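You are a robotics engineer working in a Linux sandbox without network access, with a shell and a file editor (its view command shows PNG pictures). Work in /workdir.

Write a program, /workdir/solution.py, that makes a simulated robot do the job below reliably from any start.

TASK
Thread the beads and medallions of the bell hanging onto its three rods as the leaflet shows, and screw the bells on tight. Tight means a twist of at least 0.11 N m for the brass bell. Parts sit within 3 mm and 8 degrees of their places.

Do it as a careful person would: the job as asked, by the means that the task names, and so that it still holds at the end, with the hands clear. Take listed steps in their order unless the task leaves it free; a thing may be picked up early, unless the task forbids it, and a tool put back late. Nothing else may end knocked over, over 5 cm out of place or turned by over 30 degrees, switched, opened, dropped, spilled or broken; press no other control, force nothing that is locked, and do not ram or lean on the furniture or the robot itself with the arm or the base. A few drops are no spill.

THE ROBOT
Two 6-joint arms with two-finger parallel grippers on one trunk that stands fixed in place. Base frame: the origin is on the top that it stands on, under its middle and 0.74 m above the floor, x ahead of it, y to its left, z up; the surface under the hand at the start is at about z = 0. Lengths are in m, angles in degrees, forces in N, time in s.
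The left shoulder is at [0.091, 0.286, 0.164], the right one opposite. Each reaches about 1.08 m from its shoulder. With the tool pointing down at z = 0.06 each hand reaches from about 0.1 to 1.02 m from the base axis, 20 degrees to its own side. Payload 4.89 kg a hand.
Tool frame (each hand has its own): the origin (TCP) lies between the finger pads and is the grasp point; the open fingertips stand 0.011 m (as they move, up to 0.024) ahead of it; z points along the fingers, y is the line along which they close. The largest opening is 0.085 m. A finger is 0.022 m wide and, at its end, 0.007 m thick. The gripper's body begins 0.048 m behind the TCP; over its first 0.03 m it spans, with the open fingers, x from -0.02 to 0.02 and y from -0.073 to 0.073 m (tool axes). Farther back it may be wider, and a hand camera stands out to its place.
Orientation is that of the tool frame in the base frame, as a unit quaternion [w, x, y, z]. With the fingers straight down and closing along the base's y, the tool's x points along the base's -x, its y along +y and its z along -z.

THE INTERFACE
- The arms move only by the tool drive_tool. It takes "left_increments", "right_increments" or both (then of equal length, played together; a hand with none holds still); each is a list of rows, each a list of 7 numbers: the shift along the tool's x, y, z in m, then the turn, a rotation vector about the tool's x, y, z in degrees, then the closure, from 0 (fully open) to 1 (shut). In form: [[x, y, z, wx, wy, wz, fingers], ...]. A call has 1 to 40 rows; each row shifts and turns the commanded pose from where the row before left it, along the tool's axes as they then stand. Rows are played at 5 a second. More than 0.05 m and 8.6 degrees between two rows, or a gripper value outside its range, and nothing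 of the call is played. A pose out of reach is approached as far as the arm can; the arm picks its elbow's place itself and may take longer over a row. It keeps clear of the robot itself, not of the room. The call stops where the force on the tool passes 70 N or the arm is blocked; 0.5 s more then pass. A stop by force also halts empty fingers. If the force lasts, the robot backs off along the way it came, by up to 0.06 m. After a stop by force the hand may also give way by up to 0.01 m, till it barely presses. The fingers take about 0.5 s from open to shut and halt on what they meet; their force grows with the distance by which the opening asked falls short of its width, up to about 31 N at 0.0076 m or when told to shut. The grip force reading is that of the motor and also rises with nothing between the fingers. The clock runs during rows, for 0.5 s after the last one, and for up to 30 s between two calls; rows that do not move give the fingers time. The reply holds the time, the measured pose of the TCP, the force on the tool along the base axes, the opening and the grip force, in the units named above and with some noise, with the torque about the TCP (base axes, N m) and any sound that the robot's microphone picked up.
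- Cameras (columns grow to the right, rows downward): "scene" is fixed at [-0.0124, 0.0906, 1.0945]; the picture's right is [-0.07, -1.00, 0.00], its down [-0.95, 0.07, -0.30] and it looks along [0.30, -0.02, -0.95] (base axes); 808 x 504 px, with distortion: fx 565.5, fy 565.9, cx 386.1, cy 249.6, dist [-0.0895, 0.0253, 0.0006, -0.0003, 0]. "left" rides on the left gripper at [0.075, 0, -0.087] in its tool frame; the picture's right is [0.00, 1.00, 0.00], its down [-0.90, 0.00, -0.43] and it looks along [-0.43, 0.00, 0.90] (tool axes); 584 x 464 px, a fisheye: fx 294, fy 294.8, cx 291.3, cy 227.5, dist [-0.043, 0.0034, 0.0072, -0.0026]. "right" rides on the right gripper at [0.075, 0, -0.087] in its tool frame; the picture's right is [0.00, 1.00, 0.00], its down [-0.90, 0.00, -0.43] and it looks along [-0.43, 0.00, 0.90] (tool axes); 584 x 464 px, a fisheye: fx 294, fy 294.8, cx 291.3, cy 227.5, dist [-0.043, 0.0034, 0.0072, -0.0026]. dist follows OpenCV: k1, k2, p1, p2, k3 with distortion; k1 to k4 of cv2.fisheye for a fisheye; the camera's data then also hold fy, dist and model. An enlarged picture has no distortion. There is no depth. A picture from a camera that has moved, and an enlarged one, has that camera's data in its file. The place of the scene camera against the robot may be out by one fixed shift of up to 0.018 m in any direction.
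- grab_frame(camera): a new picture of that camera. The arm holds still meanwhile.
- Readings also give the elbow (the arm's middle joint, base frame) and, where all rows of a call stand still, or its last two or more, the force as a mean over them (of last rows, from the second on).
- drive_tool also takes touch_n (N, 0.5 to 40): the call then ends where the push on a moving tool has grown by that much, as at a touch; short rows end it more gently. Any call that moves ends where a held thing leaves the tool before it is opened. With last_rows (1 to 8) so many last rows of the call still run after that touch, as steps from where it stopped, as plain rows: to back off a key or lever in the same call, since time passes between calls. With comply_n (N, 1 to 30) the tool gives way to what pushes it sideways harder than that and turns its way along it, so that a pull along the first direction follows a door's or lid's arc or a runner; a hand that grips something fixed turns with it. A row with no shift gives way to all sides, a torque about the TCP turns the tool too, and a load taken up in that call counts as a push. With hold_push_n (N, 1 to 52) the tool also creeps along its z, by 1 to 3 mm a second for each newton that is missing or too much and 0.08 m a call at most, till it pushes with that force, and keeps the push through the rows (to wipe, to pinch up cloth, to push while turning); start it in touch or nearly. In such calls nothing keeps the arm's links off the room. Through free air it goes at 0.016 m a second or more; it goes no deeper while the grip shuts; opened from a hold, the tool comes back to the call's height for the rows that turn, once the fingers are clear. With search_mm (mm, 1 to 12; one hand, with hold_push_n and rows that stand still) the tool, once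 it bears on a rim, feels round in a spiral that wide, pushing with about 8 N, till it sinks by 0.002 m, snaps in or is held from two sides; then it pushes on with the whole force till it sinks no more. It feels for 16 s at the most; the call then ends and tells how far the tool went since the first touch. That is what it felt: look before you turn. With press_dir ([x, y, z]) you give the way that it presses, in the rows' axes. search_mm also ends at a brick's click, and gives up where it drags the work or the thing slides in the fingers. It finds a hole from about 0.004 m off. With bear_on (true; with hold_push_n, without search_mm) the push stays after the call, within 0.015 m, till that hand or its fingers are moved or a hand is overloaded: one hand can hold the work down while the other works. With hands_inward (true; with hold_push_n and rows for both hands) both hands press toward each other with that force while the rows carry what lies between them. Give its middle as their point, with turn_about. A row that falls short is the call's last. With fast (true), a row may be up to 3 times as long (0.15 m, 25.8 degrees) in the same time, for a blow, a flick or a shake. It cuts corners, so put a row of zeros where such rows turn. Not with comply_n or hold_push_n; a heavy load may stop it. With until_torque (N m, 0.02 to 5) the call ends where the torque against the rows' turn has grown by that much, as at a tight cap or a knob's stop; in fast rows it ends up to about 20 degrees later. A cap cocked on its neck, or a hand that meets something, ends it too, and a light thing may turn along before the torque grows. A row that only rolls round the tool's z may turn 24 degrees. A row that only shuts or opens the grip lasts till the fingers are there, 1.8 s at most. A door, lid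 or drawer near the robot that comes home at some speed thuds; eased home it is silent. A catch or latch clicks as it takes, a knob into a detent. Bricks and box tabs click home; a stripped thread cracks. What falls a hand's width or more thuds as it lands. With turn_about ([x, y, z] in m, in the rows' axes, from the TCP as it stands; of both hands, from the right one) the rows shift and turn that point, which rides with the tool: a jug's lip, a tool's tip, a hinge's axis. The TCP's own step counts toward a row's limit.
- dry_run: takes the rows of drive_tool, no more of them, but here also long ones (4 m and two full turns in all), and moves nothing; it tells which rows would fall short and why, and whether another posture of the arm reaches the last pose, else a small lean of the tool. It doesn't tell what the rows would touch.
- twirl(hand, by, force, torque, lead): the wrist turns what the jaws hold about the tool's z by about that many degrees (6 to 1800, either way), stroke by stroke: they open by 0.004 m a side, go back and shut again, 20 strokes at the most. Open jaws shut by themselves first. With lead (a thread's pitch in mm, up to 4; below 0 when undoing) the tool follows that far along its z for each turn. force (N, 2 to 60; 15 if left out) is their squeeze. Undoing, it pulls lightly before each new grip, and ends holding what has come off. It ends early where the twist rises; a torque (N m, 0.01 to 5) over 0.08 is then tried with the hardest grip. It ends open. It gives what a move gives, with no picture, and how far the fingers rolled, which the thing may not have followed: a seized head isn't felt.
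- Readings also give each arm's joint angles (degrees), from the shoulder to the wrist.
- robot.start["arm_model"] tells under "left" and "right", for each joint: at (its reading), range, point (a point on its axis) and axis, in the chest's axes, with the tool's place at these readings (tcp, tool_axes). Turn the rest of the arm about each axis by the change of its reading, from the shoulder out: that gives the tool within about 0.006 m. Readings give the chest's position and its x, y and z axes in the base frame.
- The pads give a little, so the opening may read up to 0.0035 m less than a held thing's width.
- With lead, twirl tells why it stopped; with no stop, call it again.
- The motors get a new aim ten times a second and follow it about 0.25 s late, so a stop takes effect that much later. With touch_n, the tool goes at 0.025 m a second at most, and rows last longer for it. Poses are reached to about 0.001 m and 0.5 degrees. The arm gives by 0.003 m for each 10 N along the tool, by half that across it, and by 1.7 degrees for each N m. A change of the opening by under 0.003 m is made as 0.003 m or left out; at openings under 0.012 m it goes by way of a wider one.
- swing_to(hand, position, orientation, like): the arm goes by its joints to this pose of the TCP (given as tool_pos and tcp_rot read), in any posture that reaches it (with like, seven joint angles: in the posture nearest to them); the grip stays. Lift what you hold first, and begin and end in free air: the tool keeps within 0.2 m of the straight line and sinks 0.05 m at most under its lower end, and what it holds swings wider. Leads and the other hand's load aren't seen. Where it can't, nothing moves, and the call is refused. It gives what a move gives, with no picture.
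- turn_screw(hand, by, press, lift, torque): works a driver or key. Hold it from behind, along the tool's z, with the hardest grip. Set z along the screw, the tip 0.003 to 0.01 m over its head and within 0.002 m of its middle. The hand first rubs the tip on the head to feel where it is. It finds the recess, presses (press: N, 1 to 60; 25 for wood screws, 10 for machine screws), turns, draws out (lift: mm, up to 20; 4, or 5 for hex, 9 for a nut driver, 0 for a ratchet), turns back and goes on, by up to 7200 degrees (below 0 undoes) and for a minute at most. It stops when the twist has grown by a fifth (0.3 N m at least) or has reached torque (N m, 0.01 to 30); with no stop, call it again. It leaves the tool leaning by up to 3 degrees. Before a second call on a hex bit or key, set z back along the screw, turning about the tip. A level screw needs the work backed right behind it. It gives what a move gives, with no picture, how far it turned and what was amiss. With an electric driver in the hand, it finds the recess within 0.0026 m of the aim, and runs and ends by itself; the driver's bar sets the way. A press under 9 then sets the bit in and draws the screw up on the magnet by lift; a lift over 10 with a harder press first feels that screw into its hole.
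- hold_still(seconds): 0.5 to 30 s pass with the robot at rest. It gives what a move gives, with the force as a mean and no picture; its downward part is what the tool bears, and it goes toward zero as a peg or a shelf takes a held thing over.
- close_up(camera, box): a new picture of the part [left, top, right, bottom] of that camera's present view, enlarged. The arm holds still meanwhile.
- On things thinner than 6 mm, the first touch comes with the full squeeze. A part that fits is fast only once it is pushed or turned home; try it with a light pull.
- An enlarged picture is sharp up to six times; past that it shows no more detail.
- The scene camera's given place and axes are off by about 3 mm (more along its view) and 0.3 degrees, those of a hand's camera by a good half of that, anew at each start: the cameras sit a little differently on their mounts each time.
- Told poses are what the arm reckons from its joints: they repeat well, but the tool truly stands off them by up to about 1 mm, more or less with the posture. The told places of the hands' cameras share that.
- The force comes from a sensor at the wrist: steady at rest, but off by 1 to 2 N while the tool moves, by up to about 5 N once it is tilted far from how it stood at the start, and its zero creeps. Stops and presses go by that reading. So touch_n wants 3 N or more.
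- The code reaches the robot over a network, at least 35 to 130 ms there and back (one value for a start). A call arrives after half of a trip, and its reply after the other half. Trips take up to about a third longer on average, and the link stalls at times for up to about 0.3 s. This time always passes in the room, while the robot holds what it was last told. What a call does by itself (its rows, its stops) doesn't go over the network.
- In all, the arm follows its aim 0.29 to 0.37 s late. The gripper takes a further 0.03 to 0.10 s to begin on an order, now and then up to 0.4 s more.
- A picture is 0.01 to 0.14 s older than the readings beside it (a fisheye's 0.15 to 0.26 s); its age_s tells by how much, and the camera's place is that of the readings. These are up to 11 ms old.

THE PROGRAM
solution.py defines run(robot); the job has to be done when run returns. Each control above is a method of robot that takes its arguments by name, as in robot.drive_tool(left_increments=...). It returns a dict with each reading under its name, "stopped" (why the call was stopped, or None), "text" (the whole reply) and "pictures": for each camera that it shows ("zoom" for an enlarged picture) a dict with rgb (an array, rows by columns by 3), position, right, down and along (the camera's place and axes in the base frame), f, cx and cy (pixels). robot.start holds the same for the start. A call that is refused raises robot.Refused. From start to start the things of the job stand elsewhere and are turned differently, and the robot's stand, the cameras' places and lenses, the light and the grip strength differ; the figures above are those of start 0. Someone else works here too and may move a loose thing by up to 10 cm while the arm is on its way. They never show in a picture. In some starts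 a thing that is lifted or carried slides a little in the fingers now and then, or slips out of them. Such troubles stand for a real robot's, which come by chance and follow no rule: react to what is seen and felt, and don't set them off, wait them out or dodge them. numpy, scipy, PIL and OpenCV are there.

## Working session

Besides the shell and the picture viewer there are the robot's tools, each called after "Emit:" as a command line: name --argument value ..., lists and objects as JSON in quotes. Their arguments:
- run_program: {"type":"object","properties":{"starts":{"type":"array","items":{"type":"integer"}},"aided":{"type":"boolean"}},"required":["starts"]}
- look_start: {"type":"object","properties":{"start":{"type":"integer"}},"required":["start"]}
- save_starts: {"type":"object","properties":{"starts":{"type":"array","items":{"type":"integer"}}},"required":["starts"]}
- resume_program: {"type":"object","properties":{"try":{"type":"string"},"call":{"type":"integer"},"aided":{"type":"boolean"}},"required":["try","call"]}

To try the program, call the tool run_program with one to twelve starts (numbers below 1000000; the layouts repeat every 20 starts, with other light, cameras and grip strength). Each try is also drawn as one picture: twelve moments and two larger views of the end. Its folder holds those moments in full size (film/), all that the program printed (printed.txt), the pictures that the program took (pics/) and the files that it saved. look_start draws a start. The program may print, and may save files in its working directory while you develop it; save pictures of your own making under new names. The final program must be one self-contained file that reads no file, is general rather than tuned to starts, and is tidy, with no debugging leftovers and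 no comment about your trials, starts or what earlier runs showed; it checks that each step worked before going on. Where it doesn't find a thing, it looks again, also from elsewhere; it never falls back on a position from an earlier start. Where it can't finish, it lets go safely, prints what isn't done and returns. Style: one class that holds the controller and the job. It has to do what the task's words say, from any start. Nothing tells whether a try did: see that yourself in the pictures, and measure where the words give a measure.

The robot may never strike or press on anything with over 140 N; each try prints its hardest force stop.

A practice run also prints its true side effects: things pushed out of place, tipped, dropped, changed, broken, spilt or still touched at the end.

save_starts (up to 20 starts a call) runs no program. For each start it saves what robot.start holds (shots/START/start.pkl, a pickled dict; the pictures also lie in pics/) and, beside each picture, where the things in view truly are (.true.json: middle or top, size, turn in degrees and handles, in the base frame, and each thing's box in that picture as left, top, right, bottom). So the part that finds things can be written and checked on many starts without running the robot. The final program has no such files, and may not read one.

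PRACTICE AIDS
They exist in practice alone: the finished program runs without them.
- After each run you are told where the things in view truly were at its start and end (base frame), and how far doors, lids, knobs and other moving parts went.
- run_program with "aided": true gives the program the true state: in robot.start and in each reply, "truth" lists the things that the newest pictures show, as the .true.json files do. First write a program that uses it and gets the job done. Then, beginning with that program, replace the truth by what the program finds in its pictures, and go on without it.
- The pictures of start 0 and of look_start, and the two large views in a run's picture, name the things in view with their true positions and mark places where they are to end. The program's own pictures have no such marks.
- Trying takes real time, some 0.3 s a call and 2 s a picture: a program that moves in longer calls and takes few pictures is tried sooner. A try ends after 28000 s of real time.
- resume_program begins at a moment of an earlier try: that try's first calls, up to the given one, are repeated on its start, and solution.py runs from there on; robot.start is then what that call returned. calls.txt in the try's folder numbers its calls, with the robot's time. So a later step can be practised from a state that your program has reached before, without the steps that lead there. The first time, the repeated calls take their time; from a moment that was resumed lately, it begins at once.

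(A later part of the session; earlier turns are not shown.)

```bash
cd /workdir && sed -n 331,760p w/main.py
```

```text
    return (strength / (strength + 0.06)).mean(1)


def fit(view, outline, p, R, shifts, turns=(), blurs=(5, 2.5, 1.2)):
    """Lays an outline on the picture's edges, from coarse to fine, and gives its pose and score.

    shifts and turns are the ways in which the pose may differ, each as long as its likely error.
    """
    ways = np.array([[*shift, 0, 0, 0] for shift in shifts] + [[0, 0, 0, *axis] for axis in turns], float)
    count = len(ways)
    rng = np.random.default_rng(0)

    def pose(x):
        change = x @ ways
        return p + change[:3] * MM, turn(change[3:]) @ R

    def pixels(x):
        q, Q = pose(x)
        return project(view, points @ Q.T + q)

    x, spread = np.zeros(count), np.eye(count)
    for blur in blurs:
        points, directions = outline_samples(view, outline, *pose(x))
        start = pixels(x)
        slope = np.array([(pixels(x + 0.01 * way) - start).ravel() * 100 for way in np.eye(count)])
        if blur != blurs[0]:
            stiffness = slope @ slope.T / len(points) / (1.5 * blur) ** 2 + 2 * np.eye(count)
            spread = np.linalg.cholesky(np.linalg.inv(stiffness)).T
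        best = np.zeros(count)
        for size in (750 * count if blur == blurs[0] else 400, 300, 200, 200, 200, 200):
            steps = np.vstack([best, best + rng.standard_normal((size - 1, count)) @ spread])
            merit = edge_support(view, blur, start + (steps @ slope).reshape(size, -1, 2), directions)
            elite = steps[np.argsort(0.004 * ((x + steps) ** 2).sum(1) - merit)[:size // 10]]
            best = elite[0]
            scatter = (elite - best).T @ (elite - best) / len(elite)
            spread = 0.8 * np.linalg.cholesky(scatter + 1e-8 * np.eye(count)).T
        x = x + best
    q, Q = pose(x)
    points, directions = outline_samples(view, outline, q, Q)
    return SimpleNamespace(p=q, R=Q, score=edge_support(view, blurs[-1], pixels(x)[None], directions)[0])


def colour_share(view, kind, points):
    """Which share of the region that some points span has a kind's colour."""
    inside = np.zeros(view.rgb.shape[:2], np.uint8)
    cv2.fillConvexPoly(inside, cv2.convexHull(np.int32(project(view, points))), 1)
    return (colour_mask(view.rgb * view.gain, kind.colour) & inside).sum() / max(inside.sum(), 1)


def fit_part(view, kind, p, R, shifts, turns=()):
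    part = fit(view, kind.outline, p, R, shifts, turns)
    points, _ = outline_samples(view, kind.outline, part.p, part.R)
    part.kind, part.share = kind, colour_share(view, kind, points @ part.R.T + part.p)
    return part


def best_of(fits):
    return max(fits, key=lambda found: found.score, default=None)


def convincing(part, score=0.55, share=0.2):
    return part.score > score and part.share > share


def fit_standing(view, kind, p, shifts, yaws=range(0, 180, 20)):
    """Fits a part whose bore is upright."""
    if not kind.flat:
        return fit_part(view, kind, p, UPRIGHT, shifts)
    return best_of(fit_part(view, kind, p, spin(yaw), shifts, [7 * UP]) for yaw in yaws)


def refit(view, kind, p, R):
    """Fits a part with all freedom, from a pose that is nearly right."""
    sight = (p - view.eye) / np.linalg.norm(p - view.eye)
    return fit_part(view, kind, p, R, [1.5 * X, 1.5 * Y, 6 * sight], 5 * R.T[:3 if kind.flat else 2])


def orientations(kind, tilt):
    """Evenly spread ways in which a part may lie with its bore, or a medallion's y axis, at some tilt."""
    count = max(round(28 * np.sin(np.radians(tilt))), 1)
    for yaw in np.arange(count) * 360 / count:
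        R = spin(yaw) @ turn(tilt * X)
        yield from [R @ turn(90 * X) @ turn(roll * Y) for roll in (0, 11, 22, 34)] if kind.flat else [R]


def fit_fallen(view, kind, spot):
    """Fits a part in any orientation to what lies near a spot."""
    shifts = np.c_[np.mgrid[-12:13:1.5, -12:13:1.5].reshape(2, -1).T * MM, np.zeros(17 * 17)]
    steps = (project(view, spot + shifts) - project(view, spot))[:, None]

    def placed(R):
        points, directions = outline_samples(view, kind.outline, spot, R, 100)
        merit = edge_support(view, 5, project(view, points @ R.T + spot) + steps, directions)
        return SimpleNamespace(p=spot + shifts[merit.argmax()], R=R, score=merit.max())

    tilts = range(0, 181 if kind is BELL else 91, 15)
    guesses = [best_of(map(placed, orientations(kind, tilt))) for tilt in tilts]
    return best_of(refit(view, kind, guess.p, guess.R) for guess in guesses)


def hole_depth(view, p, R):
    """How much darker than its surround the middle of a medallion's top edge is; a little if it faces away."""
    sight = view.eye - p
    if R[:, 2] @ sight < 0.35 * np.linalg.norm(sight):
        return 0.1
    rings = np.float32([project(view, ring(radius, 21.9) @ R.T + p) for radius in (1.5, 5.5)])
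    inner, outer = cv2.remap(view.rgb, rings, None, cv2.INTER_LINEAR).mean((1, 2))
    return 1 - inner / outer


def with_bore_up(view, part):
    """The part with its z axis along its bore, and upward where both ends are alike."""
    if part.kind.flat:
        turns = [part.R @ turn(roll * Y) for roll in range(0, 360, 45)]
        facing = [R for R in turns if R[:, 2] @ (view.eye - part.p) > 0]
        part.R = max(facing, key=lambda R: hole_depth(view, part.p, R))
    if part.kind is not BELL and part.R[2, 2] < 0:
        part.R = part.R @ turn(180 * Y)
    return part


def recognise(view, spot, kinds=KINDS):
    """The part that best explains what rests near a spot, or None."""
    kinds = [kind for kind in kinds if colour_share(view, kind, spot + ring(22, 0)) > 0.05]
    parts = [fit_standing(view, kind, along_sight(view, spot, TRAY_FLOOR + kind.half), [6 * X, 6 * Y])
             for kind in kinds]
    if not any(convincing(part, score=0.76) for part in parts):
        parts += [fit_fallen(view, kind, along_sight(view, spot, 0.016)) for kind in kinds]
    return best_of(filter(convincing, parts))


def sight_tip(view, tip, stack, spread):
    """Fits a rod's tip; where little of the rod is bare, the part under the tip leads the way."""
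    level = [spread * X, spread * Y]
    if stack_top(stack) < TIP_HEIGHT - 0.02:
        return fit(view, rod_outline(20), tip, UPRIGHT, level)
    top = fit(view, stack[-1].outline, seat(tip, stack), UPRIGHT, level)
    top.p = at_height(top.p, TIP_HEIGHT)
    if stack[-1] is not BELL:
        top.p = fit(view, rod_outline(4), top.p, UPRIGHT, [0.4 * X, 0.4 * Y], blurs=(2.5, 1.2)).p
    return top


def adjust(sightings, tips):
    """The camera's mount and the tips that best explain sightings (picture, rod, pixel), and the misses."""
    def moved(x):
        return tips + np.c_[x[6:].reshape(3, 2), np.zeros(3)] * MM

    def misses(x):
        for picture, rod, pixel in sightings:
            view = make_view(picture, x[:6])
            ray = np.r_[(pixel - view.c) / view.f, 1] @ view.axes
            yield (along_sight(view, view.eye + ray, TIP_HEIGHT) - moved(x)[rod])[:2] / MM

    def errors(x):
        spacing = (apart(moved(x)[1:], moved(x)[:-1]) - ROD_SPACING) / MM
        return np.r_[np.ravel(list(misses(x))) / 0.2, x[:3] / 2, x[3:6] / 0.2, spacing / 0.2]

    x = least_squares(errors, np.zeros(12), loss='soft_l1').x
    return x[:6], moved(x), np.linalg.norm(list(misses(x)), axis=1)


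class BellHanging:
    """Builds the hanging with one hand at a time, while the other is parked."""

    def __init__(self, robot):
        self.robot = robot
        self.reading = robot.start
        self.at_rest = True
        self.closure = 0.0
        self.held = None                 # the part in the fingers, with its pose in tool axes
        self.loose = []                  # the parts seen lying about
        self.failed = []                 # the parts that could not be picked up
        self.tips = None
        self.stacks = [[], [], []]
        self.tight = set()
        self.arms = {}
        for self.hand in PARK:
            self.aim = p, R = self.pose()
            lens = make_view(robot.start['pictures'][self.hand])
            lens.eye, lens.axes = (lens.eye - p) @ R, lens.axes @ R
            base = np.array(robot.start['arm_model'][self.hand]['point'][0])
            self.arms[self.hand] = SimpleNamespace(lens=lens, base=base, mount=np.zeros(6), gain=None)

    # ------------------------------------------------------------ moving

    @property
    def arm(self):
        return self.arms[self.hand]

    def sense(self, name):
        return self.reading[f'{self.hand}_{name}']

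    def pose(self):
        w, x, y, z = self.sense('tcp_rot')
        return np.array(self.sense('tool_pos')), Rotation.from_quat([x, y, z, w]).as_matrix()

    def drive(self, rows, **options):
        """Plays rows and tells whether they ran to their end."""
        self.at_rest = False
        rows = np.array(rows, float).tolist()
        for first in range(0, len(rows), 40):
            self.reading = self.robot.drive_tool(**{f'{self.hand}_increments': rows[first:first + 40]}, **options)
            if self.reading['stopped']:
                self.aim = self.pose()
                return False
        return True

    def rest(self, seconds=0.5):
        self.reading = self.robot.hold_still(seconds=seconds)
        self.at_rest = True

    def easy_yaw(self, p):
        """The yaw at which the wrist stands in the middle of its range."""
        return bearing(p - self.arm.base) + 20 * np.sign(self.arm.base[1])

    def rows(self, start, end, step, angle=8.0):
        """Rows along a straight line that turn the way round which the wrist allows."""
        yaw0, yaw1 = (self.easy_yaw(p) + wrap(yaw_of(R) - self.easy_yaw(p)) for p, R in (start, end))
        level = spin(-yaw0) @ start[1]
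        tilt = turn_of(spin(-yaw1) @ end[1] @ level.T)
        shift = end[0] - start[0]
        count = int(max(np.linalg.norm(shift) / step, (abs(yaw1 - yaw0) + np.linalg.norm(tilt)) / angle)) + 1
        frames = [spin(yaw0 + t * (yaw1 - yaw0)) @ turn(t * tilt) @ level for t in np.linspace(0, 1, count + 1)]
        return [[*(shift / count @ a), *turn_of(a.T @ b), self.closure] for a, b in zip(frames, frames[1:])]

    def move(self, p, R=None, step=0.04, **options):
        """Goes straight to a pose and tells whether the tool got there."""
        R = self.aim[1] if R is None else R
        ran = self.drive(self.rows(self.aim, (p, R), step), **options)
        q, Q = self.pose()
        miss = turn_of(Q @ R.T)
        arrived = ran and np.linalg.norm(q - p) < 0.003 and np.linalg.norm(miss) < 3
        self.aim = (p + 0.4 * (q - p), turn(0.4 * miss) @ R) if arrived else (q, Q)
        return arrived

    def route(self, p, R):
        """The poses by which to go up, across and down to a pose."""
        here, facing = self.aim
        if apart(p, here) < 0.015 and np.linalg.norm(turn_of(R @ facing.T)) < 10:
            return [(p, R)]
        height = CARRY_HEIGHT if max(here[0], p[0]) < FAR else SAFE_HEIGHT
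        rise = [(at_height(here, height), facing)] if here[2] < height - 0.003 else []
        cross = [(at_height(p, height), R)] if p[2] < height - 0.003 else []
        return rise + cross + [(p, R)]

    def travel(self, p, R):
        """Goes to a pose clear of the things on the table and tells whether the tool got there."""
        for pose in self.route(p, R):
            arrived = self.move(*pose)
            if self.reading['stopped']:
                return False
        return arrived or self.move(p, R)

    def reaches(self, p, R):
        poses = [self.aim, *self.route(p, R)]
        rows = [row for leg in zip(poses, poses[1:]) for row in self.rows(*leg, step=1, angle=45)]
        reply = self.robot.dry_run(**{f'{self.hand}_increments': np.array(rows).tolist()})
        return 'short' not in reply['text']

    def roll(self, angle, lead=0.0, **options):
        """Turns the tool clockwise about its own axis, following a thread, and tells whether it ran freely."""
        count = int(abs(angle) / 20.5) + 1
        free = self.drive([[0, 0, lead * angle / 360 / count, 0, 0, angle / count, self.closure]] * count, **options)
        self.aim = self.pose()
        return free

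    def set_opening(self, gap):
        """Sets the fingers' opening for the rows to come."""
        self.closure = 1 - gap / FULL_OPENING

    def release(self, gap):
        self.set_opening(gap)
        self.drive([[0, 0, 0, 0, 0, 0, self.closure]] * 2)
        self.held = None

    def grip(self, width):
        """Shuts the fingers gently and tells whether they hold something that wide."""
        self.closure = 1.0
        closures = [1 - (width + margin) / FULL_OPENING for margin in (0.008, 0.004, 0, -0.004)]
        self.drive([[0, 0, 0, 0, 0, 0, closure] for closure in (*closures, 1)])
        return self.grips(width)

    def grips(self, width):
        return abs(self.sense('finger_gap') - width) < 0.004

    def park(self):
        if not self.travel(PARK[self.hand], down(0)):
            raise RuntimeError(f'the {self.hand} hand does not get out of the way')

    def use(self, hand):
        if hand != self.hand:
            self.park()
            self.hand, self.closure = hand, 0.0
            self.aim = self.pose()

    @staticmethod
    def hand_for(p):
        return 'left' if p[1] > -0.08 else 'right'

    # ------------------------------------------------------------ looking

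    def look(self):
        if not self.at_rest:
            self.rest()
        picture = self.robot.grab_frame(camera=self.hand)['pictures'][self.hand]
        if self.arm.gain is None:
            self.arm.gain = white_balance(picture['rgb'])
        return make_view(picture, self.arm.mount, self.arm.gain)

    def zoom(self, point, radius):
        """An enlarged view of what lies within radius of a point."""
        if self.arm.gain is None:
            self.look()
        if not self.at_rest:
            self.rest()
        p, R = self.pose()
        lens, local = self.arm.lens, (point - p) @ R
        half = int(np.clip(lens.f[0] * radius / np.linalg.norm(local - lens.eye), 49, 150))
        middle = np.clip(project(lens, local), half, np.array(lens.rgb.shape[1::-1]) - half).astype(int)
        reply = self.robot.close_up(camera=self.hand, box=np.r_[middle - half, middle + half].tolist())
        return make_view(reply['pictures']['zoom'], self.arm.mount, self.arm.gain)

    def look_from(self, place):
        if not self.held:
            self.use(self.hand_for(place))
            self.set_opening(FULL_OPENING)
        self.travel(place, down(0))
        return self.look()

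    @staticmethod
    def lookouts_near(point):
        above = np.array([max(point[0], 0.33), point[1], 0.30 if point[0] < FAR else SAFE_HEIGHT])
        return [above, *sorted(LOOKOUTS, key=lambda place: apart(place, point))]

    def find_rods(self):
        if self.tips is not None and self.measure_rods(self.tips):
            return
        for place in LOOKOUTS if self.tips is None else self.lookouts_near(self.tips[1]):
            tips = rough_tips(self.look_from(place), self.stacks)
            if tips is not None and apart(tips[1], place) > 0.1:
                tips = rough_tips(self.look_from(self.lookouts_near(tips[1])[0]), self.stacks)
            if tips is not None and self.measure_rods(tips):
                return
        raise RuntimeError('the bar with its rods is not found')

    def measure_rods(self, tips):
        """Sights the tips from three sides, which also shows how the hand's camera sits on its mount."""
        shots = []
        for yaw in (0, 50, -50):
            self.travel(at_height(tips[1], CARRY_HEIGHT if self.held or self.tight else 0.205), down(yaw))
            shots += [(self.zoom(tip - 0.01 * UP, 0.025).picture, rod) for rod, tip in enumerate(tips)]
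        mount = self.arm.mount
        for spread in (4, 1):
            sightings = []
            for picture, rod in shots:
                view = make_view(picture, mount)
                tip = sight_tip(view, tips[rod], self.stacks[rod], spread)
                if tip.score > 0.5:
                    sightings.append((picture, rod, project(view, tip.p)))
            if len(sightings) < 6:
                return False
            mount, tips, misses = adjust(sightings, tips)
        if np.median(misses) > 0.5:
            return False
        self.arm.mount, self.tips = mount, tips
        return True

    def bar_yaw(self):
        return bearing(self.tips[0] - self.tips[2])

    def survey(self, place, kinds):
        """Notes the loose parts of these kinds that can be seen from a place."""
        view = self.look_from(place)
        threaded = [seat(tip, stack[:n + 1]) for tip, stack in zip(self.tips, self.stacks) for n in range(len(stack))]
        for kind in kinds:
            wanted = sum(layer.count(kind) for layer in LEAFLET) - sum(stack.count(kind) for stack in self.stacks)
            for spot in spots_of(view, kind)[:wanted + 4]:
                if sum(part.kind is kind for part in self.loose) >= wanted:
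                    break
                known = threaded + [part.p for part in self.loose]
                if any(apart(along_sight(view, p, spot[2]), spot) < 0.018 for p in known):
                    continue
                part = recognise(self.zoom(spot, 0.045), spot)
                if part and self.is_news(part):
                    self.loose.append(part)

    def is_news(self, part):
        """Whether a part is neither noted yet nor one that was tried twice in vain."""
        failures = sum(other.kind is part.kind and apart(other.p, part.p) < 0.005 for other in self.failed)
        return failures < 2 and all(apart(other.p, part.p) > 0.012 for other in self.loose)

    def find(self, kind, near):
        """A loose part of this kind; if none is known, the table is searched outward from near."""
        for place in (None, *self.lookouts_near(near)):
            if place is not None:
                self.survey(place, [kind])
            parts = [part for part in self.loose if part.kind is kind]
            if parts:
                part = min(parts, key=lambda part: apart(part.p, near))
                self.loose = [other for other in self.loose if other is not part]
                return part
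        raise RuntimeError(f'no {kind.name} is found')

    def view_stack(self, rod):
        """A slanting view of a rod from the robot's side."""
        facing = self.bar_yaw() - 90
        self.travel(at_height(self.tips[rod] - 0.04 * spin(facing) @ X, CARRY_HEIGHT), down(facing))
        return self.zoom(at_height(self.tips[rod], 0.1), 0.075)

    def on_rod(self, view, rod, stack):
        """The stack's last part as it sits on the rod, or None if it is not in its place."""
        kind, place = stack[-1], seat(self.tips[rod], stack)
        turns = [5 * UP] if kind.flat else []
        part = fit_part(view, kind, place, spin(self.bar_yaw()), [0.7 * X, 0.7 * Y, 2 * UP], turns)
        return part if convincing(part, 0.42, 0.2) and np.linalg.norm(part.p - place) < 0.006 else None

    # ------------------------------------------------------------ picking

    def grip_pose(self, part):
        """The least leaning pose of the tool that reaches a part, or None."""
        if part.kind.flat:
            yaws = sorted(yaw_of(part.R) + np.array([0, 180]), key=lambda yaw: abs(wrap(yaw - 90)))
            ways = [(yaw, lean) for lean in (0, 15, 25) for yaw in yaws]
        else:
            ways = [(0, 0)] + [(bearing(part.p - self.arm.base), lean) for lean in (10, 15, 20, 25, 30)]
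        for yaw, lean in ways:
            R = down(yaw, lean)
            p = part.p - part.kind.behind * R[:, 2] + 0.002 * bool(lean) * UP
            if self.reaches(p, R):
```

```bash
cd /workdir && sed -n 761,1016p w/main.py; cat w/dev.py; cat w/x_drop.py; cat w/ed.py
```

```text
                return p, R
        return None

    def look_closely(self, part):
        """Hovers over a part and gives it as seen from there, or None if it is gone or out of reach."""
        kind = part.kind
        for _ in range(3):
            pose = self.grip_pose(part)
            if pose is None:
                return None
            self.set_opening(kind.width + 0.017)
            self.travel(pose[0] + 0.07 * UP, pose[1])
            seen = fit_part(self.zoom(part.p, 0.04), kind, part.p, part.R, [3 * X, 3 * Y], [4 * UP] if kind.flat else [])
            if not convincing(seen):
                return None
            if apart(seen.p, part.p) < 0.005:
                return seen
            part = seen
        return None

    def pick(self, part):
        """Lifts a loose part and tells whether it is in the fingers."""
        self.use(self.hand_for(part.p))
        part = self.look_closely(part)
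        pose = part and self.grip_pose(part)
        if not pose:
            return False
        p, R = pose
        width = part.kind.width
        if self.travel(p + 0.035 * UP, R) and self.move(p, R, step=0.005, touch_n=8) and self.grip(width):
            p, R = self.pose()
            self.held = SimpleNamespace(kind=part.kind, width=width, source=(p, R),
                                        p=(part.p - p) @ R * [1, 0, 1], R=R.T @ spin(yaw_of(R)))
        else:
            self.release(width + 0.017)
        self.move(at_height(p, CARRY_HEIGHT))
        return self.holding()

    def holding(self):
        return self.held is not None and self.grips(self.held.width)

    # ------------------------------------------------------------ threading

    def carrying_pose(self, foot, yaw):
        """The tool's pose that sets the held part upright with its bore's lower end at foot."""
        R = spin(yaw) @ self.held.R.T
        return foot + self.held.kind.half * UP - R @ self.held.p, R

    def threading_yaws(self, rod):
        """The yaws at which the held part can go onto a rod, the handiest first."""
        if self.held.kind.flat:
            now = yaw_of(self.aim[1] @ self.held.R)
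            yaws = sorted(self.bar_yaw() + np.array([0, 180]), key=lambda yaw: abs(wrap(yaw - now)))
        else:
            yaws = self.bar_yaw() - 90 + np.array([0, 25, -25])
        return [yaw for yaw in yaws if self.reaches(*self.carrying_pose(self.tips[rod] - 0.02 * UP, yaw))]

    def measure_held(self):
        """Measures how the part now sits in the fingers and tells whether that worked."""
        held = self.held
        self.rest()
        p, R = self.pose()
        middle = p + R @ held.p
        part = fit_part(self.zoom(middle, 0.03), held.kind, middle, R @ held.R,
                        [1.5 * R[:, 0], 0.4 * R[:, 1], 4 * UP], [3 * R[:, 1], 0.5 * R[:, 0]])
        if convincing(part):
            held.p, held.R = (part.p - p) @ R, R.T @ part.R
        return convincing(part)

    def hover(self, rod, yaw):
        """Holds the part above and beside the tip, measures both, and tells whether both were seen."""
        p, R = self.carrying_pose(self.tips[rod] + 0.045 * UP, yaw)
        aside = 0.05 * R[:, 1] * np.sign(R[:, 1] @ (p - self.arm.base)) - 0.015 * at_height(R[:, 0], 0)
        if not (self.travel(p + aside, R) and self.holding() and self.measure_held()):
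            return False
        tip = sight_tip(self.zoom(self.tips[rod] - 0.008 * UP, 0.025), self.tips[rod], self.stacks[rod], 1.5)
        if tip.score < 0.5 or apart(tip.p, self.tips[rod]) > 0.004:
            self.find_rods()
            return False
        self.tips[rod] = tip.p
        return True

    def lower_onto(self, rod, yaw):
        """Lowers the held part over the tip and tells whether the rod went in."""
        kind, tip = self.held.kind, self.tips[rod]
        for height in (0.045, 0.012):
            if not self.move(*self.carrying_pose(tip + height * UP, yaw)):
                return False
        p, R = self.carrying_pose(at_height(tip, stack_top(self.stacks[rod]) - 0.001), yaw)
        self.move(at_height(p, max(p[2], TIP_HEIGHT - PALM)), R, step=0.005, touch_n=6 if kind is BELL else 12)
        p, R = self.pose()
        foot = (p + R @ self.held.p)[2] - kind.half
        if foot < TIP_HEIGHT - (0.0012 if kind is BELL else 0.004):
            return True
        self.move(p + 0.02 * UP)
        return False

    def thread(self, rod):
        """Puts the held part onto a rod and lets go; ends early, with open fingers, if the part is lost."""
        for attempt in range(6):
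            if not self.holding():
                self.rest(2)
                break
            yaws = self.threading_yaws(rod)
            if not yaws:
                raise RuntimeError(f'the {ROD_NAMES[rod]} rod is out of reach')
            yaw = yaws[attempt // 2 % len(yaws)]
            if self.hover(rod, yaw) and self.lower_onto(rod, yaw):
                if self.held.kind is BELL:
                    self.catch_thread()
                break
        else:
            raise RuntimeError(f'the {self.held.kind.name} does not go onto the {ROD_NAMES[rod]} rod')
        self.release(self.held.width + 0.017)

    def catch_thread(self):
        """Gives the bell its first quarter turn, so that it stays on the rod by itself."""
        twist = -8 * UP @ self.pose()[1]
        self.drive([[0, 0, 0, *twist, self.closure]] * 12, turn_about=self.held.p.tolist())
        self.aim = self.pose()

    def add(self, kind, rod):
        """Brings a part of this kind onto a rod and makes sure that it sits there."""
        stack = self.stacks[rod] + [kind]
        near = self.tips[rod]
        for _ in range(8):
            part = self.find(kind, near)
            near = part.p
            self.pick(part)
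            if self.held:
                self.thread(rod)
                if self.on_rod(self.view_stack(rod), rod, stack):
                    self.stacks[rod] = stack
                    return
            else:
                self.failed.append(part)
            self.loose = [other for other in self.loose if other.kind is not kind]
        raise RuntimeError(f'the {kind.name} does not get onto the {ROD_NAMES[rod]} rod')

    def medallion_skew(self, rod):
        """By how much a rod's medallion is turned out of line with the bar."""
        for _ in range(2):
            part = self.on_rod(self.view_stack(rod), rod, self.stacks[rod][:2])
            if part:
                return wrap(yaw_of(part.R) - self.bar_yaw(), 180)
            self.find_rods()
        raise RuntimeError(f'the medallion on the {ROD_NAMES[rod]} rod is not seen')

    def align_medallion(self, rod):
        """Turns a medallion in line with the bar by its edges."""
        width = 2 * MEDALLION['half']
        for _ in range(3):
            skew = self.medallion_skew(rod)
            if abs(skew) < 3:
                return
            p = seat(self.tips[rod], self.stacks[rod][:2]) + 0.018 * UP
            self.set_opening(width + 0.012)
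            self.travel(p + 0.06 * UP, down(self.bar_yaw() - 90 + skew))
            if self.move(p, step=0.005, touch_n=8) and self.grip(width):
                self.move(p, down(self.bar_yaw() - 90))
            self.release(width + 0.012)

    # ------------------------------------------------------------ screwing

    def tighten(self):
        """Turns on in small steps and tells whether the measured twist reached its mark."""
        self.rest()
        idle = self.sense('torque')[2]
        twists = [0, 0]
        if self.grip(BELL.width):
            while min(twists[-2:]) < AIMED_TWIST and len(twists) < 16:
                self.roll(8 if twists[-1] < AIMED_TWIST else 3)
                twists.append(self.sense('torque')[2] - idle)
        self.release(BELL.width + 0.012)
        return sorted(twists)[-2] > TIGHT_TWIST + 0.04

    def run_down(self, rod):
        """Screws a bell down stroke by stroke and tells whether it ended tight."""
        p = seat(self.tips[rod], self.stacks[rod]) + (BELL.behind + 0.002) * UP
        start = self.easy_yaw(p) + STROKE / 2
        self.set_opening(BELL.width + 0.015)
        self.travel(at_height(p, CARRY_HEIGHT), down(start))
        if not (self.move(p + 0.03 * UP) and self.move(p, step=0.005, touch_n=8)):
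            return False
        for _ in range(10):
            gripped = self.grip(BELL.width)
            free = gripped and self.roll(STROKE, THREAD_PITCH, until_torque=0.07)
            self.release(BELL.width + 0.012)
            self.roll(30 - (start - yaw_of(self.aim[1]) + 30) % 360)
            if not free:
                return gripped and self.tighten()
        return False

    def screw_on(self, rod):
        for _ in range(3):
            if self.run_down(rod):
                self.tight.add(rod)
                return
            self.find_rods()
        raise RuntimeError(f'the bell on the {ROD_NAMES[rod]} rod does not get tight')

    # ------------------------------------------------------------ the job

    def prepare(self):
        """Finds the rods with both hands' cameras and takes stock of the parts on either side."""
        for self.hand in PARK:
            self.aim = self.pose()
            self.park()
        self.find_rods()
        for hand, side in (('right', -1), ('left', 1)):
            self.use(hand)
            if not self.arm.mount.any():
                self.find_rods()
            self.survey(np.array([0.33, self.tips[1][1] + 0.27 * side, 0.30]), KINDS)

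    def build(self):
        self.prepare()
        for layer in LEAFLET:
            for rod, kind in enumerate(layer):
                self.add(kind, rod)
                if kind is BELL:
                    self.screw_on(rod)
                elif len(self.stacks[rod]) > 1:
                    self.align_medallion(rod)
        for rod in range(3):
            skew = self.medallion_skew(rod)
            if abs(skew) > 8:
                print(f'Not done: the medallion on the {ROD_NAMES[rod]} rod is turned by {skew:.0f} degrees.')

    def withdraw(self):
        """Puts back what is still held and takes the hand away."""
        if self.holding():
            p, R = self.held.source
            self.travel(p + 0.03 * UP, R)
            self.move(p, step=0.005, touch_n=6)
            self.release(self.held.width + 0.017)
        self.travel(PARK[self.hand], down(0))

    def report(self):
        for rod, name in enumerate(ROD_NAMES):
            for layer in LEAFLET[len(self.stacks[rod]):]:
                print(f'Not done: the {layer[rod].name} is not on the {name} rod.')
            if rod not in self.tight:
                print(f'Not done: no bell is tight on the {name} rod.')

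    def run(self):
        try:
            self.build()
        except (RuntimeError, self.robot.Refused) as trouble:
            print(f'Stopped: {trouble}.')
        self.withdraw()
        self.report()


def run(robot):
    BellHanging(robot).run()


# ======== development only: logging ========
import pickle, time, traceback
np.set_printoptions(precision=4, suppress=True, linewidth=220)
_LOG = open('log.txt', 'w'); _EV = open('events.txt', 'w'); _S = SimpleNamespace(n=0, clock=0, job=None)
def _log(*a): print(f'{_S.clock:6.1f}', *a, file=_LOG, flush=True)
def _note(*a): print(f'{_S.clock:6.1f}', *a, file=_EV, flush=True); _log('***', *a)
def _extra(rep): return [l for l in rep['text'].split('\n') if not any(l.startswith(k) for k in ('clock','left_','right_','chest','truth','head')) and 'joints allow' not in l]
class _Spy:
    def __init__(s, r): s._r = r; s.start = r.start; s.Refused = r.Refused
    def __getattr__(s, name):
        def call(**kw):
            rep = getattr(s._r, name)(**kw); h = _S.job.hand if _S.job else 'left'
            _S.clock = rep.get('clock', _S.clock)
            if rep.get('pictures') and name in ('close_up', 'grab_frame'):
                _S.n += 1
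                for pic in rep['pictures'].values():
                    pic['n'] = _S.n; pic['truth'] = rep.get('truth')
                    d = dict(pic); d['rgb'] = cv2.imencode('.png', pic['rgb'])[1]; d['mount'] = _S.job.arm.mount; d['gain'] = _S.job.arm.gain; d['hand'] = h
                    pickle.dump(d, open(f'v{_S.n:03d}.pkl', 'wb'))
                _log(name, 'pic', _S.n)
            elif name == 'dry_run': _log(name, 'short' in rep['text'] and rep['text'][:200])
            else:
                _log(name, h[0], len(kw.get(h + '_increments', [])), {k: v for k, v in kw.items() if 'incr' not in k}, rep[h + '_tool_pos'], 'J6', rep[h + '_joint angles'][-1], 'F', rep[h + '_ft_force'], 'T', rep[h + '_torque'], 'gap', rep[h + '_finger_gap'], (rep['stopped'] or '')[:110], _extra(rep) if not rep['stopped'] and _extra(rep) else '')
                ex = [l for l in _extra(rep) if 'sound' in l or 'hear' in l or 'left the' in l]
                if ex: _note('HEARD', ex)
            return rep
        return call
_fit = fit; _FITS = []
def fit(view, outline, p, R, *a, **k):
    r = _fit(view, outline, p, R, *a, **k)
    pts, _ = outline_samples(view, outline, r.p, r.R, 160)
    _FITS.append((view.picture.get('n'), outline.__name__, round(float(r.score), 2), project(view, pts @ r.R.T + r.p).astype(np.float32)))
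    _log('  fit', view.picture.get('n'), outline.__name__, r.p, 'd', np.round((r.p - p) * 1e3, 1), 'rot', np.round(turn_of(r.R @ R.T), 1), 'score', round(r.score, 2))
    return r
_fit_part = fit_part
def fit_part(view, kind, *a, **k):
    r = _fit_part(view, kind, *a, **k); _log('     ', kind.name, 'share', round(r.share, 2)); return r
def _short(v):
    if isinstance(v, SimpleNamespace):
        if hasattr(v, 'name'): return v.name
        if hasattr(v, 'rgb'): return f"pic{v.picture.get('n')}"
        if hasattr(v, 'score'): return f"<{getattr(getattr(v, 'kind', None), 'name', '')} {v.p} z{np.round(v.R[:, 2], 2)} yaw{yaw_of(v.R):.1f} s{v.score:.2f} c{getattr(v, 'share', 0):.2f}>"
    if isinstance(v, (list, tuple)): return '[' + ','.join(_short(x) for x in v) + ']'
    if isinstance(v, np.ndarray): return f'R(yaw {yaw_of(v):.0f} z {np.round(v[:, 2], 2)})' if v.shape == (3, 3) and abs(np.linalg.det(v) - 1) < 0.01 else str(v).replace('\n', '')
    if isinstance(v, float): return f'{v:.3f}'
    return str(v)
def _wrap(name):
    f = getattr(BellHanging, name)
    def g(self, *a, **k):
        _log('>', name, _short(a)); r = f(self, *a, **k)
        more = ''
        if name == 'measure_rods': more = f'{self.hand} mount {self.arm.mount} tips {_short(self.tips)}'
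        if name == 'survey': more = _short(self.loose)
        if name == 'measure_held' and self.held: more = f'{self.held.p * 1e3} bore {self.held.R[:, 2]}'
        if name == 'lower_onto' and self.held: more = f'tip {self.tips[a[0]]} F {self.sense("ft_force")} foot {(self.pose()[0] + self.pose()[1] @ self.held.p)[2] - self.held.kind.half:.4f}'
        _note(name, _short(a) if name in ('add', 'find', 'survey') else '', '->', _short(r), more); return r
    setattr(BellHanging, name, g)
for _n in 'measure_rods survey find look_closely pick measure_held hover lower_onto on_rod add medallion_skew tighten run_down twist'.split():
    if hasattr(BellHanging, _n): _wrap(_n)
def run(robot):
    job = BellHanging(_Spy(robot)); _S.job = job
    try: job.run()
    except Exception: _note(traceback.format_exc()); print(traceback.format_exc())
    pickle.dump(_FITS, open('fits.pkl', 'wb')); _note('end')

def _build(self):
    self.prepare()
    rng = np.random.default_rng(int(abs(self.robot.start['right_tool_pos'][0] * 1e4 + self.robot.start['left_tool_pos'][1] * 1e6)))
    known = []
    def lying(kind):
        key = {'bell': 'brass'}.get(kind.name, kind.name.split()[0])
        return [t for t in _S.truth if key in t['name']]
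    def shot(f, *a):
        v = f(*a); _S.truth = v.picture['truth']; return v
    order = [(k, r) for layer in LEAFLET for r, k in enumerate(layer)]
    for kind, rod in order:
        if len(self.stacks[rod]) < 3 and LEAFLET[len(self.stacks[rod])][rod] is kind and rng.random() < 0.35:
            try: self.add(kind, rod)
            except RuntimeError: pass
            continue
        parts = [p for p in self.loose if p.kind is kind]
        if not parts: continue
        part = parts[0]; self.loose = [p for p in self.loose if p is not part]
        before = {}
        self.use(self.hand_for(part.p))
        if not self.pick(part):
            if self.held: self.release(0.05)
            continue
        mode = rng.choice(['lift', 'mid', 'hover', 'tip'], p=[.2, .25, .3, .25])
        yaw = self.threading_yaws(rod)[0]
        p, R = self.carrying_pose(self.tips[rod] + 0.045 * UP, yaw)
        aside = 0.05 * R[:, 1] * np.sign(R[:, 1] @ (p - self.arm.base)) - 0.015 * at_height(R[:, 0], 0)
        if mode == 'mid':
            rows = self.rows(self.aim, (p + aside, R), 0.04); n = rng.integers(1, len(rows)); self.set_opening(0.06)
            for r in rows[n:]: r[6] = self.closure
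            self.drive(rows); self.aim = self.pose()
        elif mode == 'hover': self.travel(p + aside, R)
        elif mode == 'tip': self.travel(p + aside * rng.uniform(0.05, 0.4), R)
        where = self.pose()[0]
        self.release(0.07); self.rest(3)
        T = {}
        self.set_opening(FULL_OPENING); self.travel(at_height(where, SAFE_HEIGHT), down(0)); shot(self.look)
        T = lying(kind)
        _S.truth = self.robot.grab_frame(camera='scene')['truth']; T += lying(kind)
        old = [p.p for p in self.loose] + [seat(tip, st[:n + 1]) for tip, st in zip(self.tips, self.stacks) for n in range(len(st))] + [c for k, c in known if k is kind]
        T = [t for t in T if all(np.linalg.norm(np.array(t['centre']) - q) > 0.008 for q in old)]
        if not T: _note('DROP', kind.name, mode, where, 'NOT SEEN'); continue
        t = T[0]; c = np.array(t['centre']); known.append((kind, c))
        _note('DROP', kind.name, mode, where, '->', c, 'rel bar', c[:2] - self.tips[1][:2], 'tilt', t['tilt'], 'yaw', t['yaw'], 'pic', _S.n + 1)
        if c[2] < -0.01 or c[0] < 0.1 or c[0] > 0.8: continue
        shot(self.look_from, self.lookouts_near(c + [*rng.normal(0, 0.05, 2), 0])[0]); shot(self.zoom, c + [*rng.normal(0, 0.004, 2), 0], 0.045)
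        if c[0] < 0.38 or c[1] > 0.05:
            near_bar = abs(c[0] - self.tips[1][0]) < 0.1 and abs(c[1] - self.tips[1][1]) < 0.18
            self.set_opening(0.05)
            self.travel(at_height(c, 0.2 if near_bar else c[2] + 0.09), down(rng.uniform(-60, 60))); shot(self.zoom, c, 0.04)
    _S.truth = self.robot.grab_frame(camera='scene')['truth']
BellHanging.build = _build
BellHanging.report = lambda self: None
class Ed:
    def __init__(s,f='/workdir/w/main.py'): s.f=f; s.s=open(f).read()
    def sub(s,a,b):
        assert s.s.count(a)==1,(s.s.count(a),a); s.s=s.s.replace(a,b)
    def all(s,a,b):
        assert s.s.count(a)>=1,a; s.s=s.s.replace(a,b)
    def between(s,a,b,new):
        i=s.s.index(a); j=s.s.index(b,i); s.s=s.s[:i]+new+s.s[j:]
    def save(s): open(s.f,'w').write(s.s)
```

```bash
cd /workdir && ls runs | tail -15 && for s in 20 21 22 23 24 25 26 27 29 30 31; do echo -n "$s: "; grep medallion_skew runs/016_start$s/events.txt | awk '{printf "%s ", $NF}'; echo; done; grep -n -A22 "> tighten" runs/016_start21/log.txt | cut -c1-200 | head -60; for s in 20 21 22 23 24 25 26 27 29 30 31; do grep -c until_torque runs/016_start$s/log.txt; done
```

```text
015_start6
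015_start7
015_start9
016_start20
016_start21
016_start22
016_start23
016_start24
016_start25
016_start26
016_start27
016_start28
016_start29
016_start30
016_start31
20: 0.024 -0.046 -0.044 -0.694 -0.413 -0.325 -0.745 0.524 0.316 
21: 0.055 0.150 -0.172 0.169 -0.163 -0.262 -1.538 -0.166 0.187 
22: -0.005 -0.085 -0.411 0.531 -0.019 1.545 -0.041 -0.561 0.720 
23: -0.306 -0.036 -0.174 0.064 0.294 -0.495 -0.525 -0.256 -0.805 
24: -0.236 -0.266 0.453 -0.263 0.038 0.196 -0.480 -0.255 0.082 
25: -0.045 -0.549 0.251 0.237 0.295 0.212 -0.990 -0.577 -0.064 
26: -0.096 -0.189 0.336 0.111 0.304 -0.394 0.270 0.395 -0.369 
27: -0.634 0.633 0.065 0.579 1.075 0.236 -0.400 0.062 1.166 
29: -0.335 0.510 0.221 -0.410 0.578 -0.532 -1.018 -0.242 -0.405 
30: -0.307 0.411 0.238 -0.013 0.485 0.290 -0.725 -0.640 0.352 
31: -0.008 0.099 -0.289 -0.255 0.246 -0.121 -0.747 -0.575 -0.406 
835: 464.0 > tighten []
836- 465.1 hold_still r 0 {'seconds': 0.5} [0.2951, -0.0992, 0.17] J6 -129.9 F [-0.9, 0.0, 0.6] T [-0.01, -0.11, 0.01] gap 0.0429  
837- 467.2 drive_tool r 5 {} [0.295, -0.0996, 0.17] J6 -130.0 F [-1.0, 0.1, 0.6] T [-0.05, -0.1, 0.02] gap 0.0304  
838- 468.1 drive_tool r 1 {} [0.2949, -0.0996, 0.17] J6 -122.0 F [-0.1, -0.3, -0.2] T [0.01, 0.0, 0.13] gap 0.0304  
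839- 468.9 drive_tool r 1 {} [0.2949, -0.0996, 0.17] J6 -114.3 F [-0.4, -0.1, 0.1] T [-0.02, 0.0, 0.16] gap 0.0304  
840- 469.8 drive_tool r 1 {} [0.2949, -0.0996, 0.1699] J6 -106.3 F [0.4, 1.1, -0.6] T [-0.14, 0.06, 0.21] gap 0.0304  
841- 470.7 drive_tool r 1 {} [0.295, -0.0996, 0.1699] J6 -98.3 F [0.2, -0.3, 0.6] T [0.04, -0.03, 0.25] gap 0.0304  
842- 471.5 drive_tool r 1 {} [0.295, -0.0996, 0.1699] J6 -95.5 F [-0.2, -0.3, -0.2] T [0.03, -0.08, 0.34] gap 0.0304  
843- 472.8 drive_tool r 2 {} [0.295, -0.0996, 0.1699] J6 -94.9 F [0.2, 0.1, -0.6] T [-0.02, 0.04, 0.02] gap 0.0419  
844- 472.8 *** tighten  -> True 
845- 472.8 *** run_down  -> True 
846- 472.8 > add [bell,1]
847- 472.8 > find [bell,[ 0.2942 -0.1788  0.135 ]]
848- 472.8 *** find [bell,[ 0.2942 -0.1788  0.135 ]] -> <bell [ 0.2725 -0.4448  0.023 ] z[0. 0. 1.] yaw0.0 s0.84 c0.81> 
849- 472.8 > pick [<bell [ 0.2725 -0.4448  0.023 ] z[0. 0. 1.] yaw0.0 s0.84 c0.81>]
850- 472.8 > look_closely [<bell [ 0.2725 -0.4448  0.023 ] z[0. 0. 1.] yaw0.0 s0.84 c0.81>]
851- 472.8 dry_run right hand would fall short: row 5 (row 5: the arm would meet the robot's body; short by 0.022 m and 0.0 degrees; no clear posture reaches the last pose from here; it does with the 
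852- 472.8 dry_run False
853- 474.1 drive_tool r 2 {} [0.2949, -0.0993, 0.2299] J6 -94.8 F [-0.4, 0.3, -0.5] T [-0.05, -0.04, 0.01] gap 0.0479  
854- 478.5 drive_tool r 19 {} [0.2736, -0.4448, 0.2298] J6 -30.6 F [0.1, 0.6, 0.5] T [-0.1, 0.02, 0.02] gap 0.0479  
855- 479.8 drive_tool r 3 {} [0.2746, -0.4446, 0.1164] J6 -30.2 F [0.2, 0.7, 0.1] T [-0.09, 0.02, 0.04] gap 0.0479  
856- 480.9 hold_still r 0 {'seconds': 0.5} [0.2744, -0.4447, 0.1162] J6 -30.3 F [-0.2, 0.9, 0.0] T [-0.12, -0.03, 0.04] gap 0.0479  
857- 480.9 close_up pic 91
--
928: 573.9 > tighten []
929- 575.0 hold_still r 0 {'seconds': 0.5} [0.2949, -0.1786, 0.1697] J6 -133.3 F [-0.1, 1.2, 0.0] T [-0.17, -0.01, 0.01] gap 0.0432  
930- 576.9 drive_tool r 5 {} [0.2949, -0.179, 0.1697] J6 -133.4 F [0.1, 0.8, 0.7] T [-0.15, 0.05, 0.0] gap 0.03  
931- 578.0 drive_tool r 1 {} [0.2948, -0.1789, 0.1697] J6 -125.7 F [0.0, 0.8, 0.8] T [-0.11, 0.02, 0.16] gap 0.03  
932- 578.9 drive_tool r 1 {} [0.2948, -0.1787, 0.1697] J6 -117.7 F [-0.8, 0.2, 0.8] T [-0.03, -0.08, 0.19] gap 0.03  
933- 579.7 drive_tool r 1 {} [0.2947, -0.1786, 0.1697] J6 -109.8 F [-0.3, 0.3, -0.1] T [-0.01, -0.01, 0.24] gap 0.03  
934- 580.6 drive_tool r 1 {} [0.2946, -0.1786, 0.1697] J6 -107.0 F [-0.3, 0.6, 0.3] T [-0.08, 0.02, 0.22] gap 0.03  
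935- 581.9 drive_tool r 2 {} [0.2946, -0.1786, 0.1697] J6 -106.4 F [-0.3, 0.4, 0.0] T [-0.07, -0.04, 0.0] gap 0.0422  
936- 581.9 *** tighten  -> True 
937- 581.9 *** run_down  -> True 
938- 581.9 > add [bell,2]
939- 581.9 > find [bell,[ 0.2945 -0.2587  0.135 ]]
940- 581.9 *** find [bell,[ 0.2945 -0.2587  0.135 ]] -> <bell [ 0.269  -0.5107  0.023 ] z[0. 0. 1.] yaw0.0 s0.84 c0.90> 
941- 581.9 > pick [<bell [ 0.269  -0.5107  0.023 ] z[0. 0. 1.] yaw0.0 s0.84 c0.90>]
942- 581.9 > look_closely [<bell [ 0.269  -0.5107  0.023 ] z[0. 0. 1.] yaw0.0 s0.84 c0.90>]
943- 581.9 dry_run right hand would fall short: row 5 (row 5: the arm would meet the robot's body; short by 0.009 m and 0.0 degrees; no clear posture reaches the last pose from here; it does with the 
944- 581.9 dry_run False
945- 583.1 drive_tool r 2 {} [0.2947, -0.1785, 0.2297] J6 -106.4 F [-0.4, -0.1, -0.6] T [0.01, -0.05, 0.01] gap 0.0475  
946- 588.0 drive_tool r 21 {} [0.2703, -0.5124, 0.2298] J6 -28.9 F [-0.4, 1.1, 0.2] T [-0.17, -0.03, 0.04] gap 0.0475  
947- 589.3 drive_tool r 3 {} [0.2711, -0.5121, 0.1157] J6 -28.6 F [-0.4, 0.9, 0.7] T [-0.14, -0.07, 0.03] gap 0.0475  
948- 590.3 hold_still r 0 {'seconds': 0.5} [0.2709, -0.5119, 0.1153] J6 -28.6 F [-0.7, 0.9, 0.4] T [-0.14, -0.09, 0.03] gap 0.0475  
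949- 590.3 close_up pic 95
950- 590.3   fit 95 bell_outline [ 0.2681 -0.5109  0.023 ] d [-0.9 -0.2  0. ] rot [0. 0. 0.] score 0.77
--
1020: 685.5 > tighten []
1021- 686.6 hold_still r 0 {'seconds': 0.5} [0.2951, -0.2591, 0.1696] J6 -138.4 F [-0.3, -0.2, 0.6] T [0.03, -0.03, 0.02] gap 0.0422  
1022- 688.7 drive_tool r 5 {} [0.295, -0.2592, 0.1697] J6 -138.3 F [-0.2, 0.3, 0.7] T [-0.04, 0.01, 0.02] gap 0.0297  
1023- 689.6 drive_tool r 1 {} [0.295, -0.2592, 0.1697] J6 -130.8 F [-0.1, 0.7, -0.1] T [-0.09, -0.01, 0.14] gap 0.0297  
1024- 690.6 drive_tool r 1 {} [0.295, -0.2592, 0.1697] J6 -122.9 F [-1.1, 0.0, -0.2] T [0.0, -0.12, 0.2] gap 0.0297  
1025- 691.5 drive_tool r 1 {} [0.2949, -0.2591, 0.1697] J6 -114.9 F [-1.1, 0.9, 0.3] T [-0.13, -0.11, 0.21] gap 0.0297  
1026- 692.3 drive_tool r 1 {} [0.2949, -0.2591, 0.1697] J6 -107.0 F [0.3, 0.5, 0.4] T [-0.13, 0.08, 0.29] gap 0.0297  
1027- 693.2 drive_tool r 1 {} [0.2948, -0.2591, 0.1694] J6 -104.1 F [-0.7, 0.5, 0.0] T [-0.08, -0.07, 0.27] gap 0.0297  
1028- 694.5 drive_tool r 2 {} [0.2948, -0.2591, 0.1694] J6 -103.6 F [0.1, 0.9, 0.1] T [-0.13, 0.02, 0.01] gap 0.0422  
1029- 694.5 *** tighten  -> True 
1030- 694.5 *** run_down  -> True 
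1031- 694.5 > medallion_skew [0]
18
18
18
18
18
18
18
18
18
18
18
```

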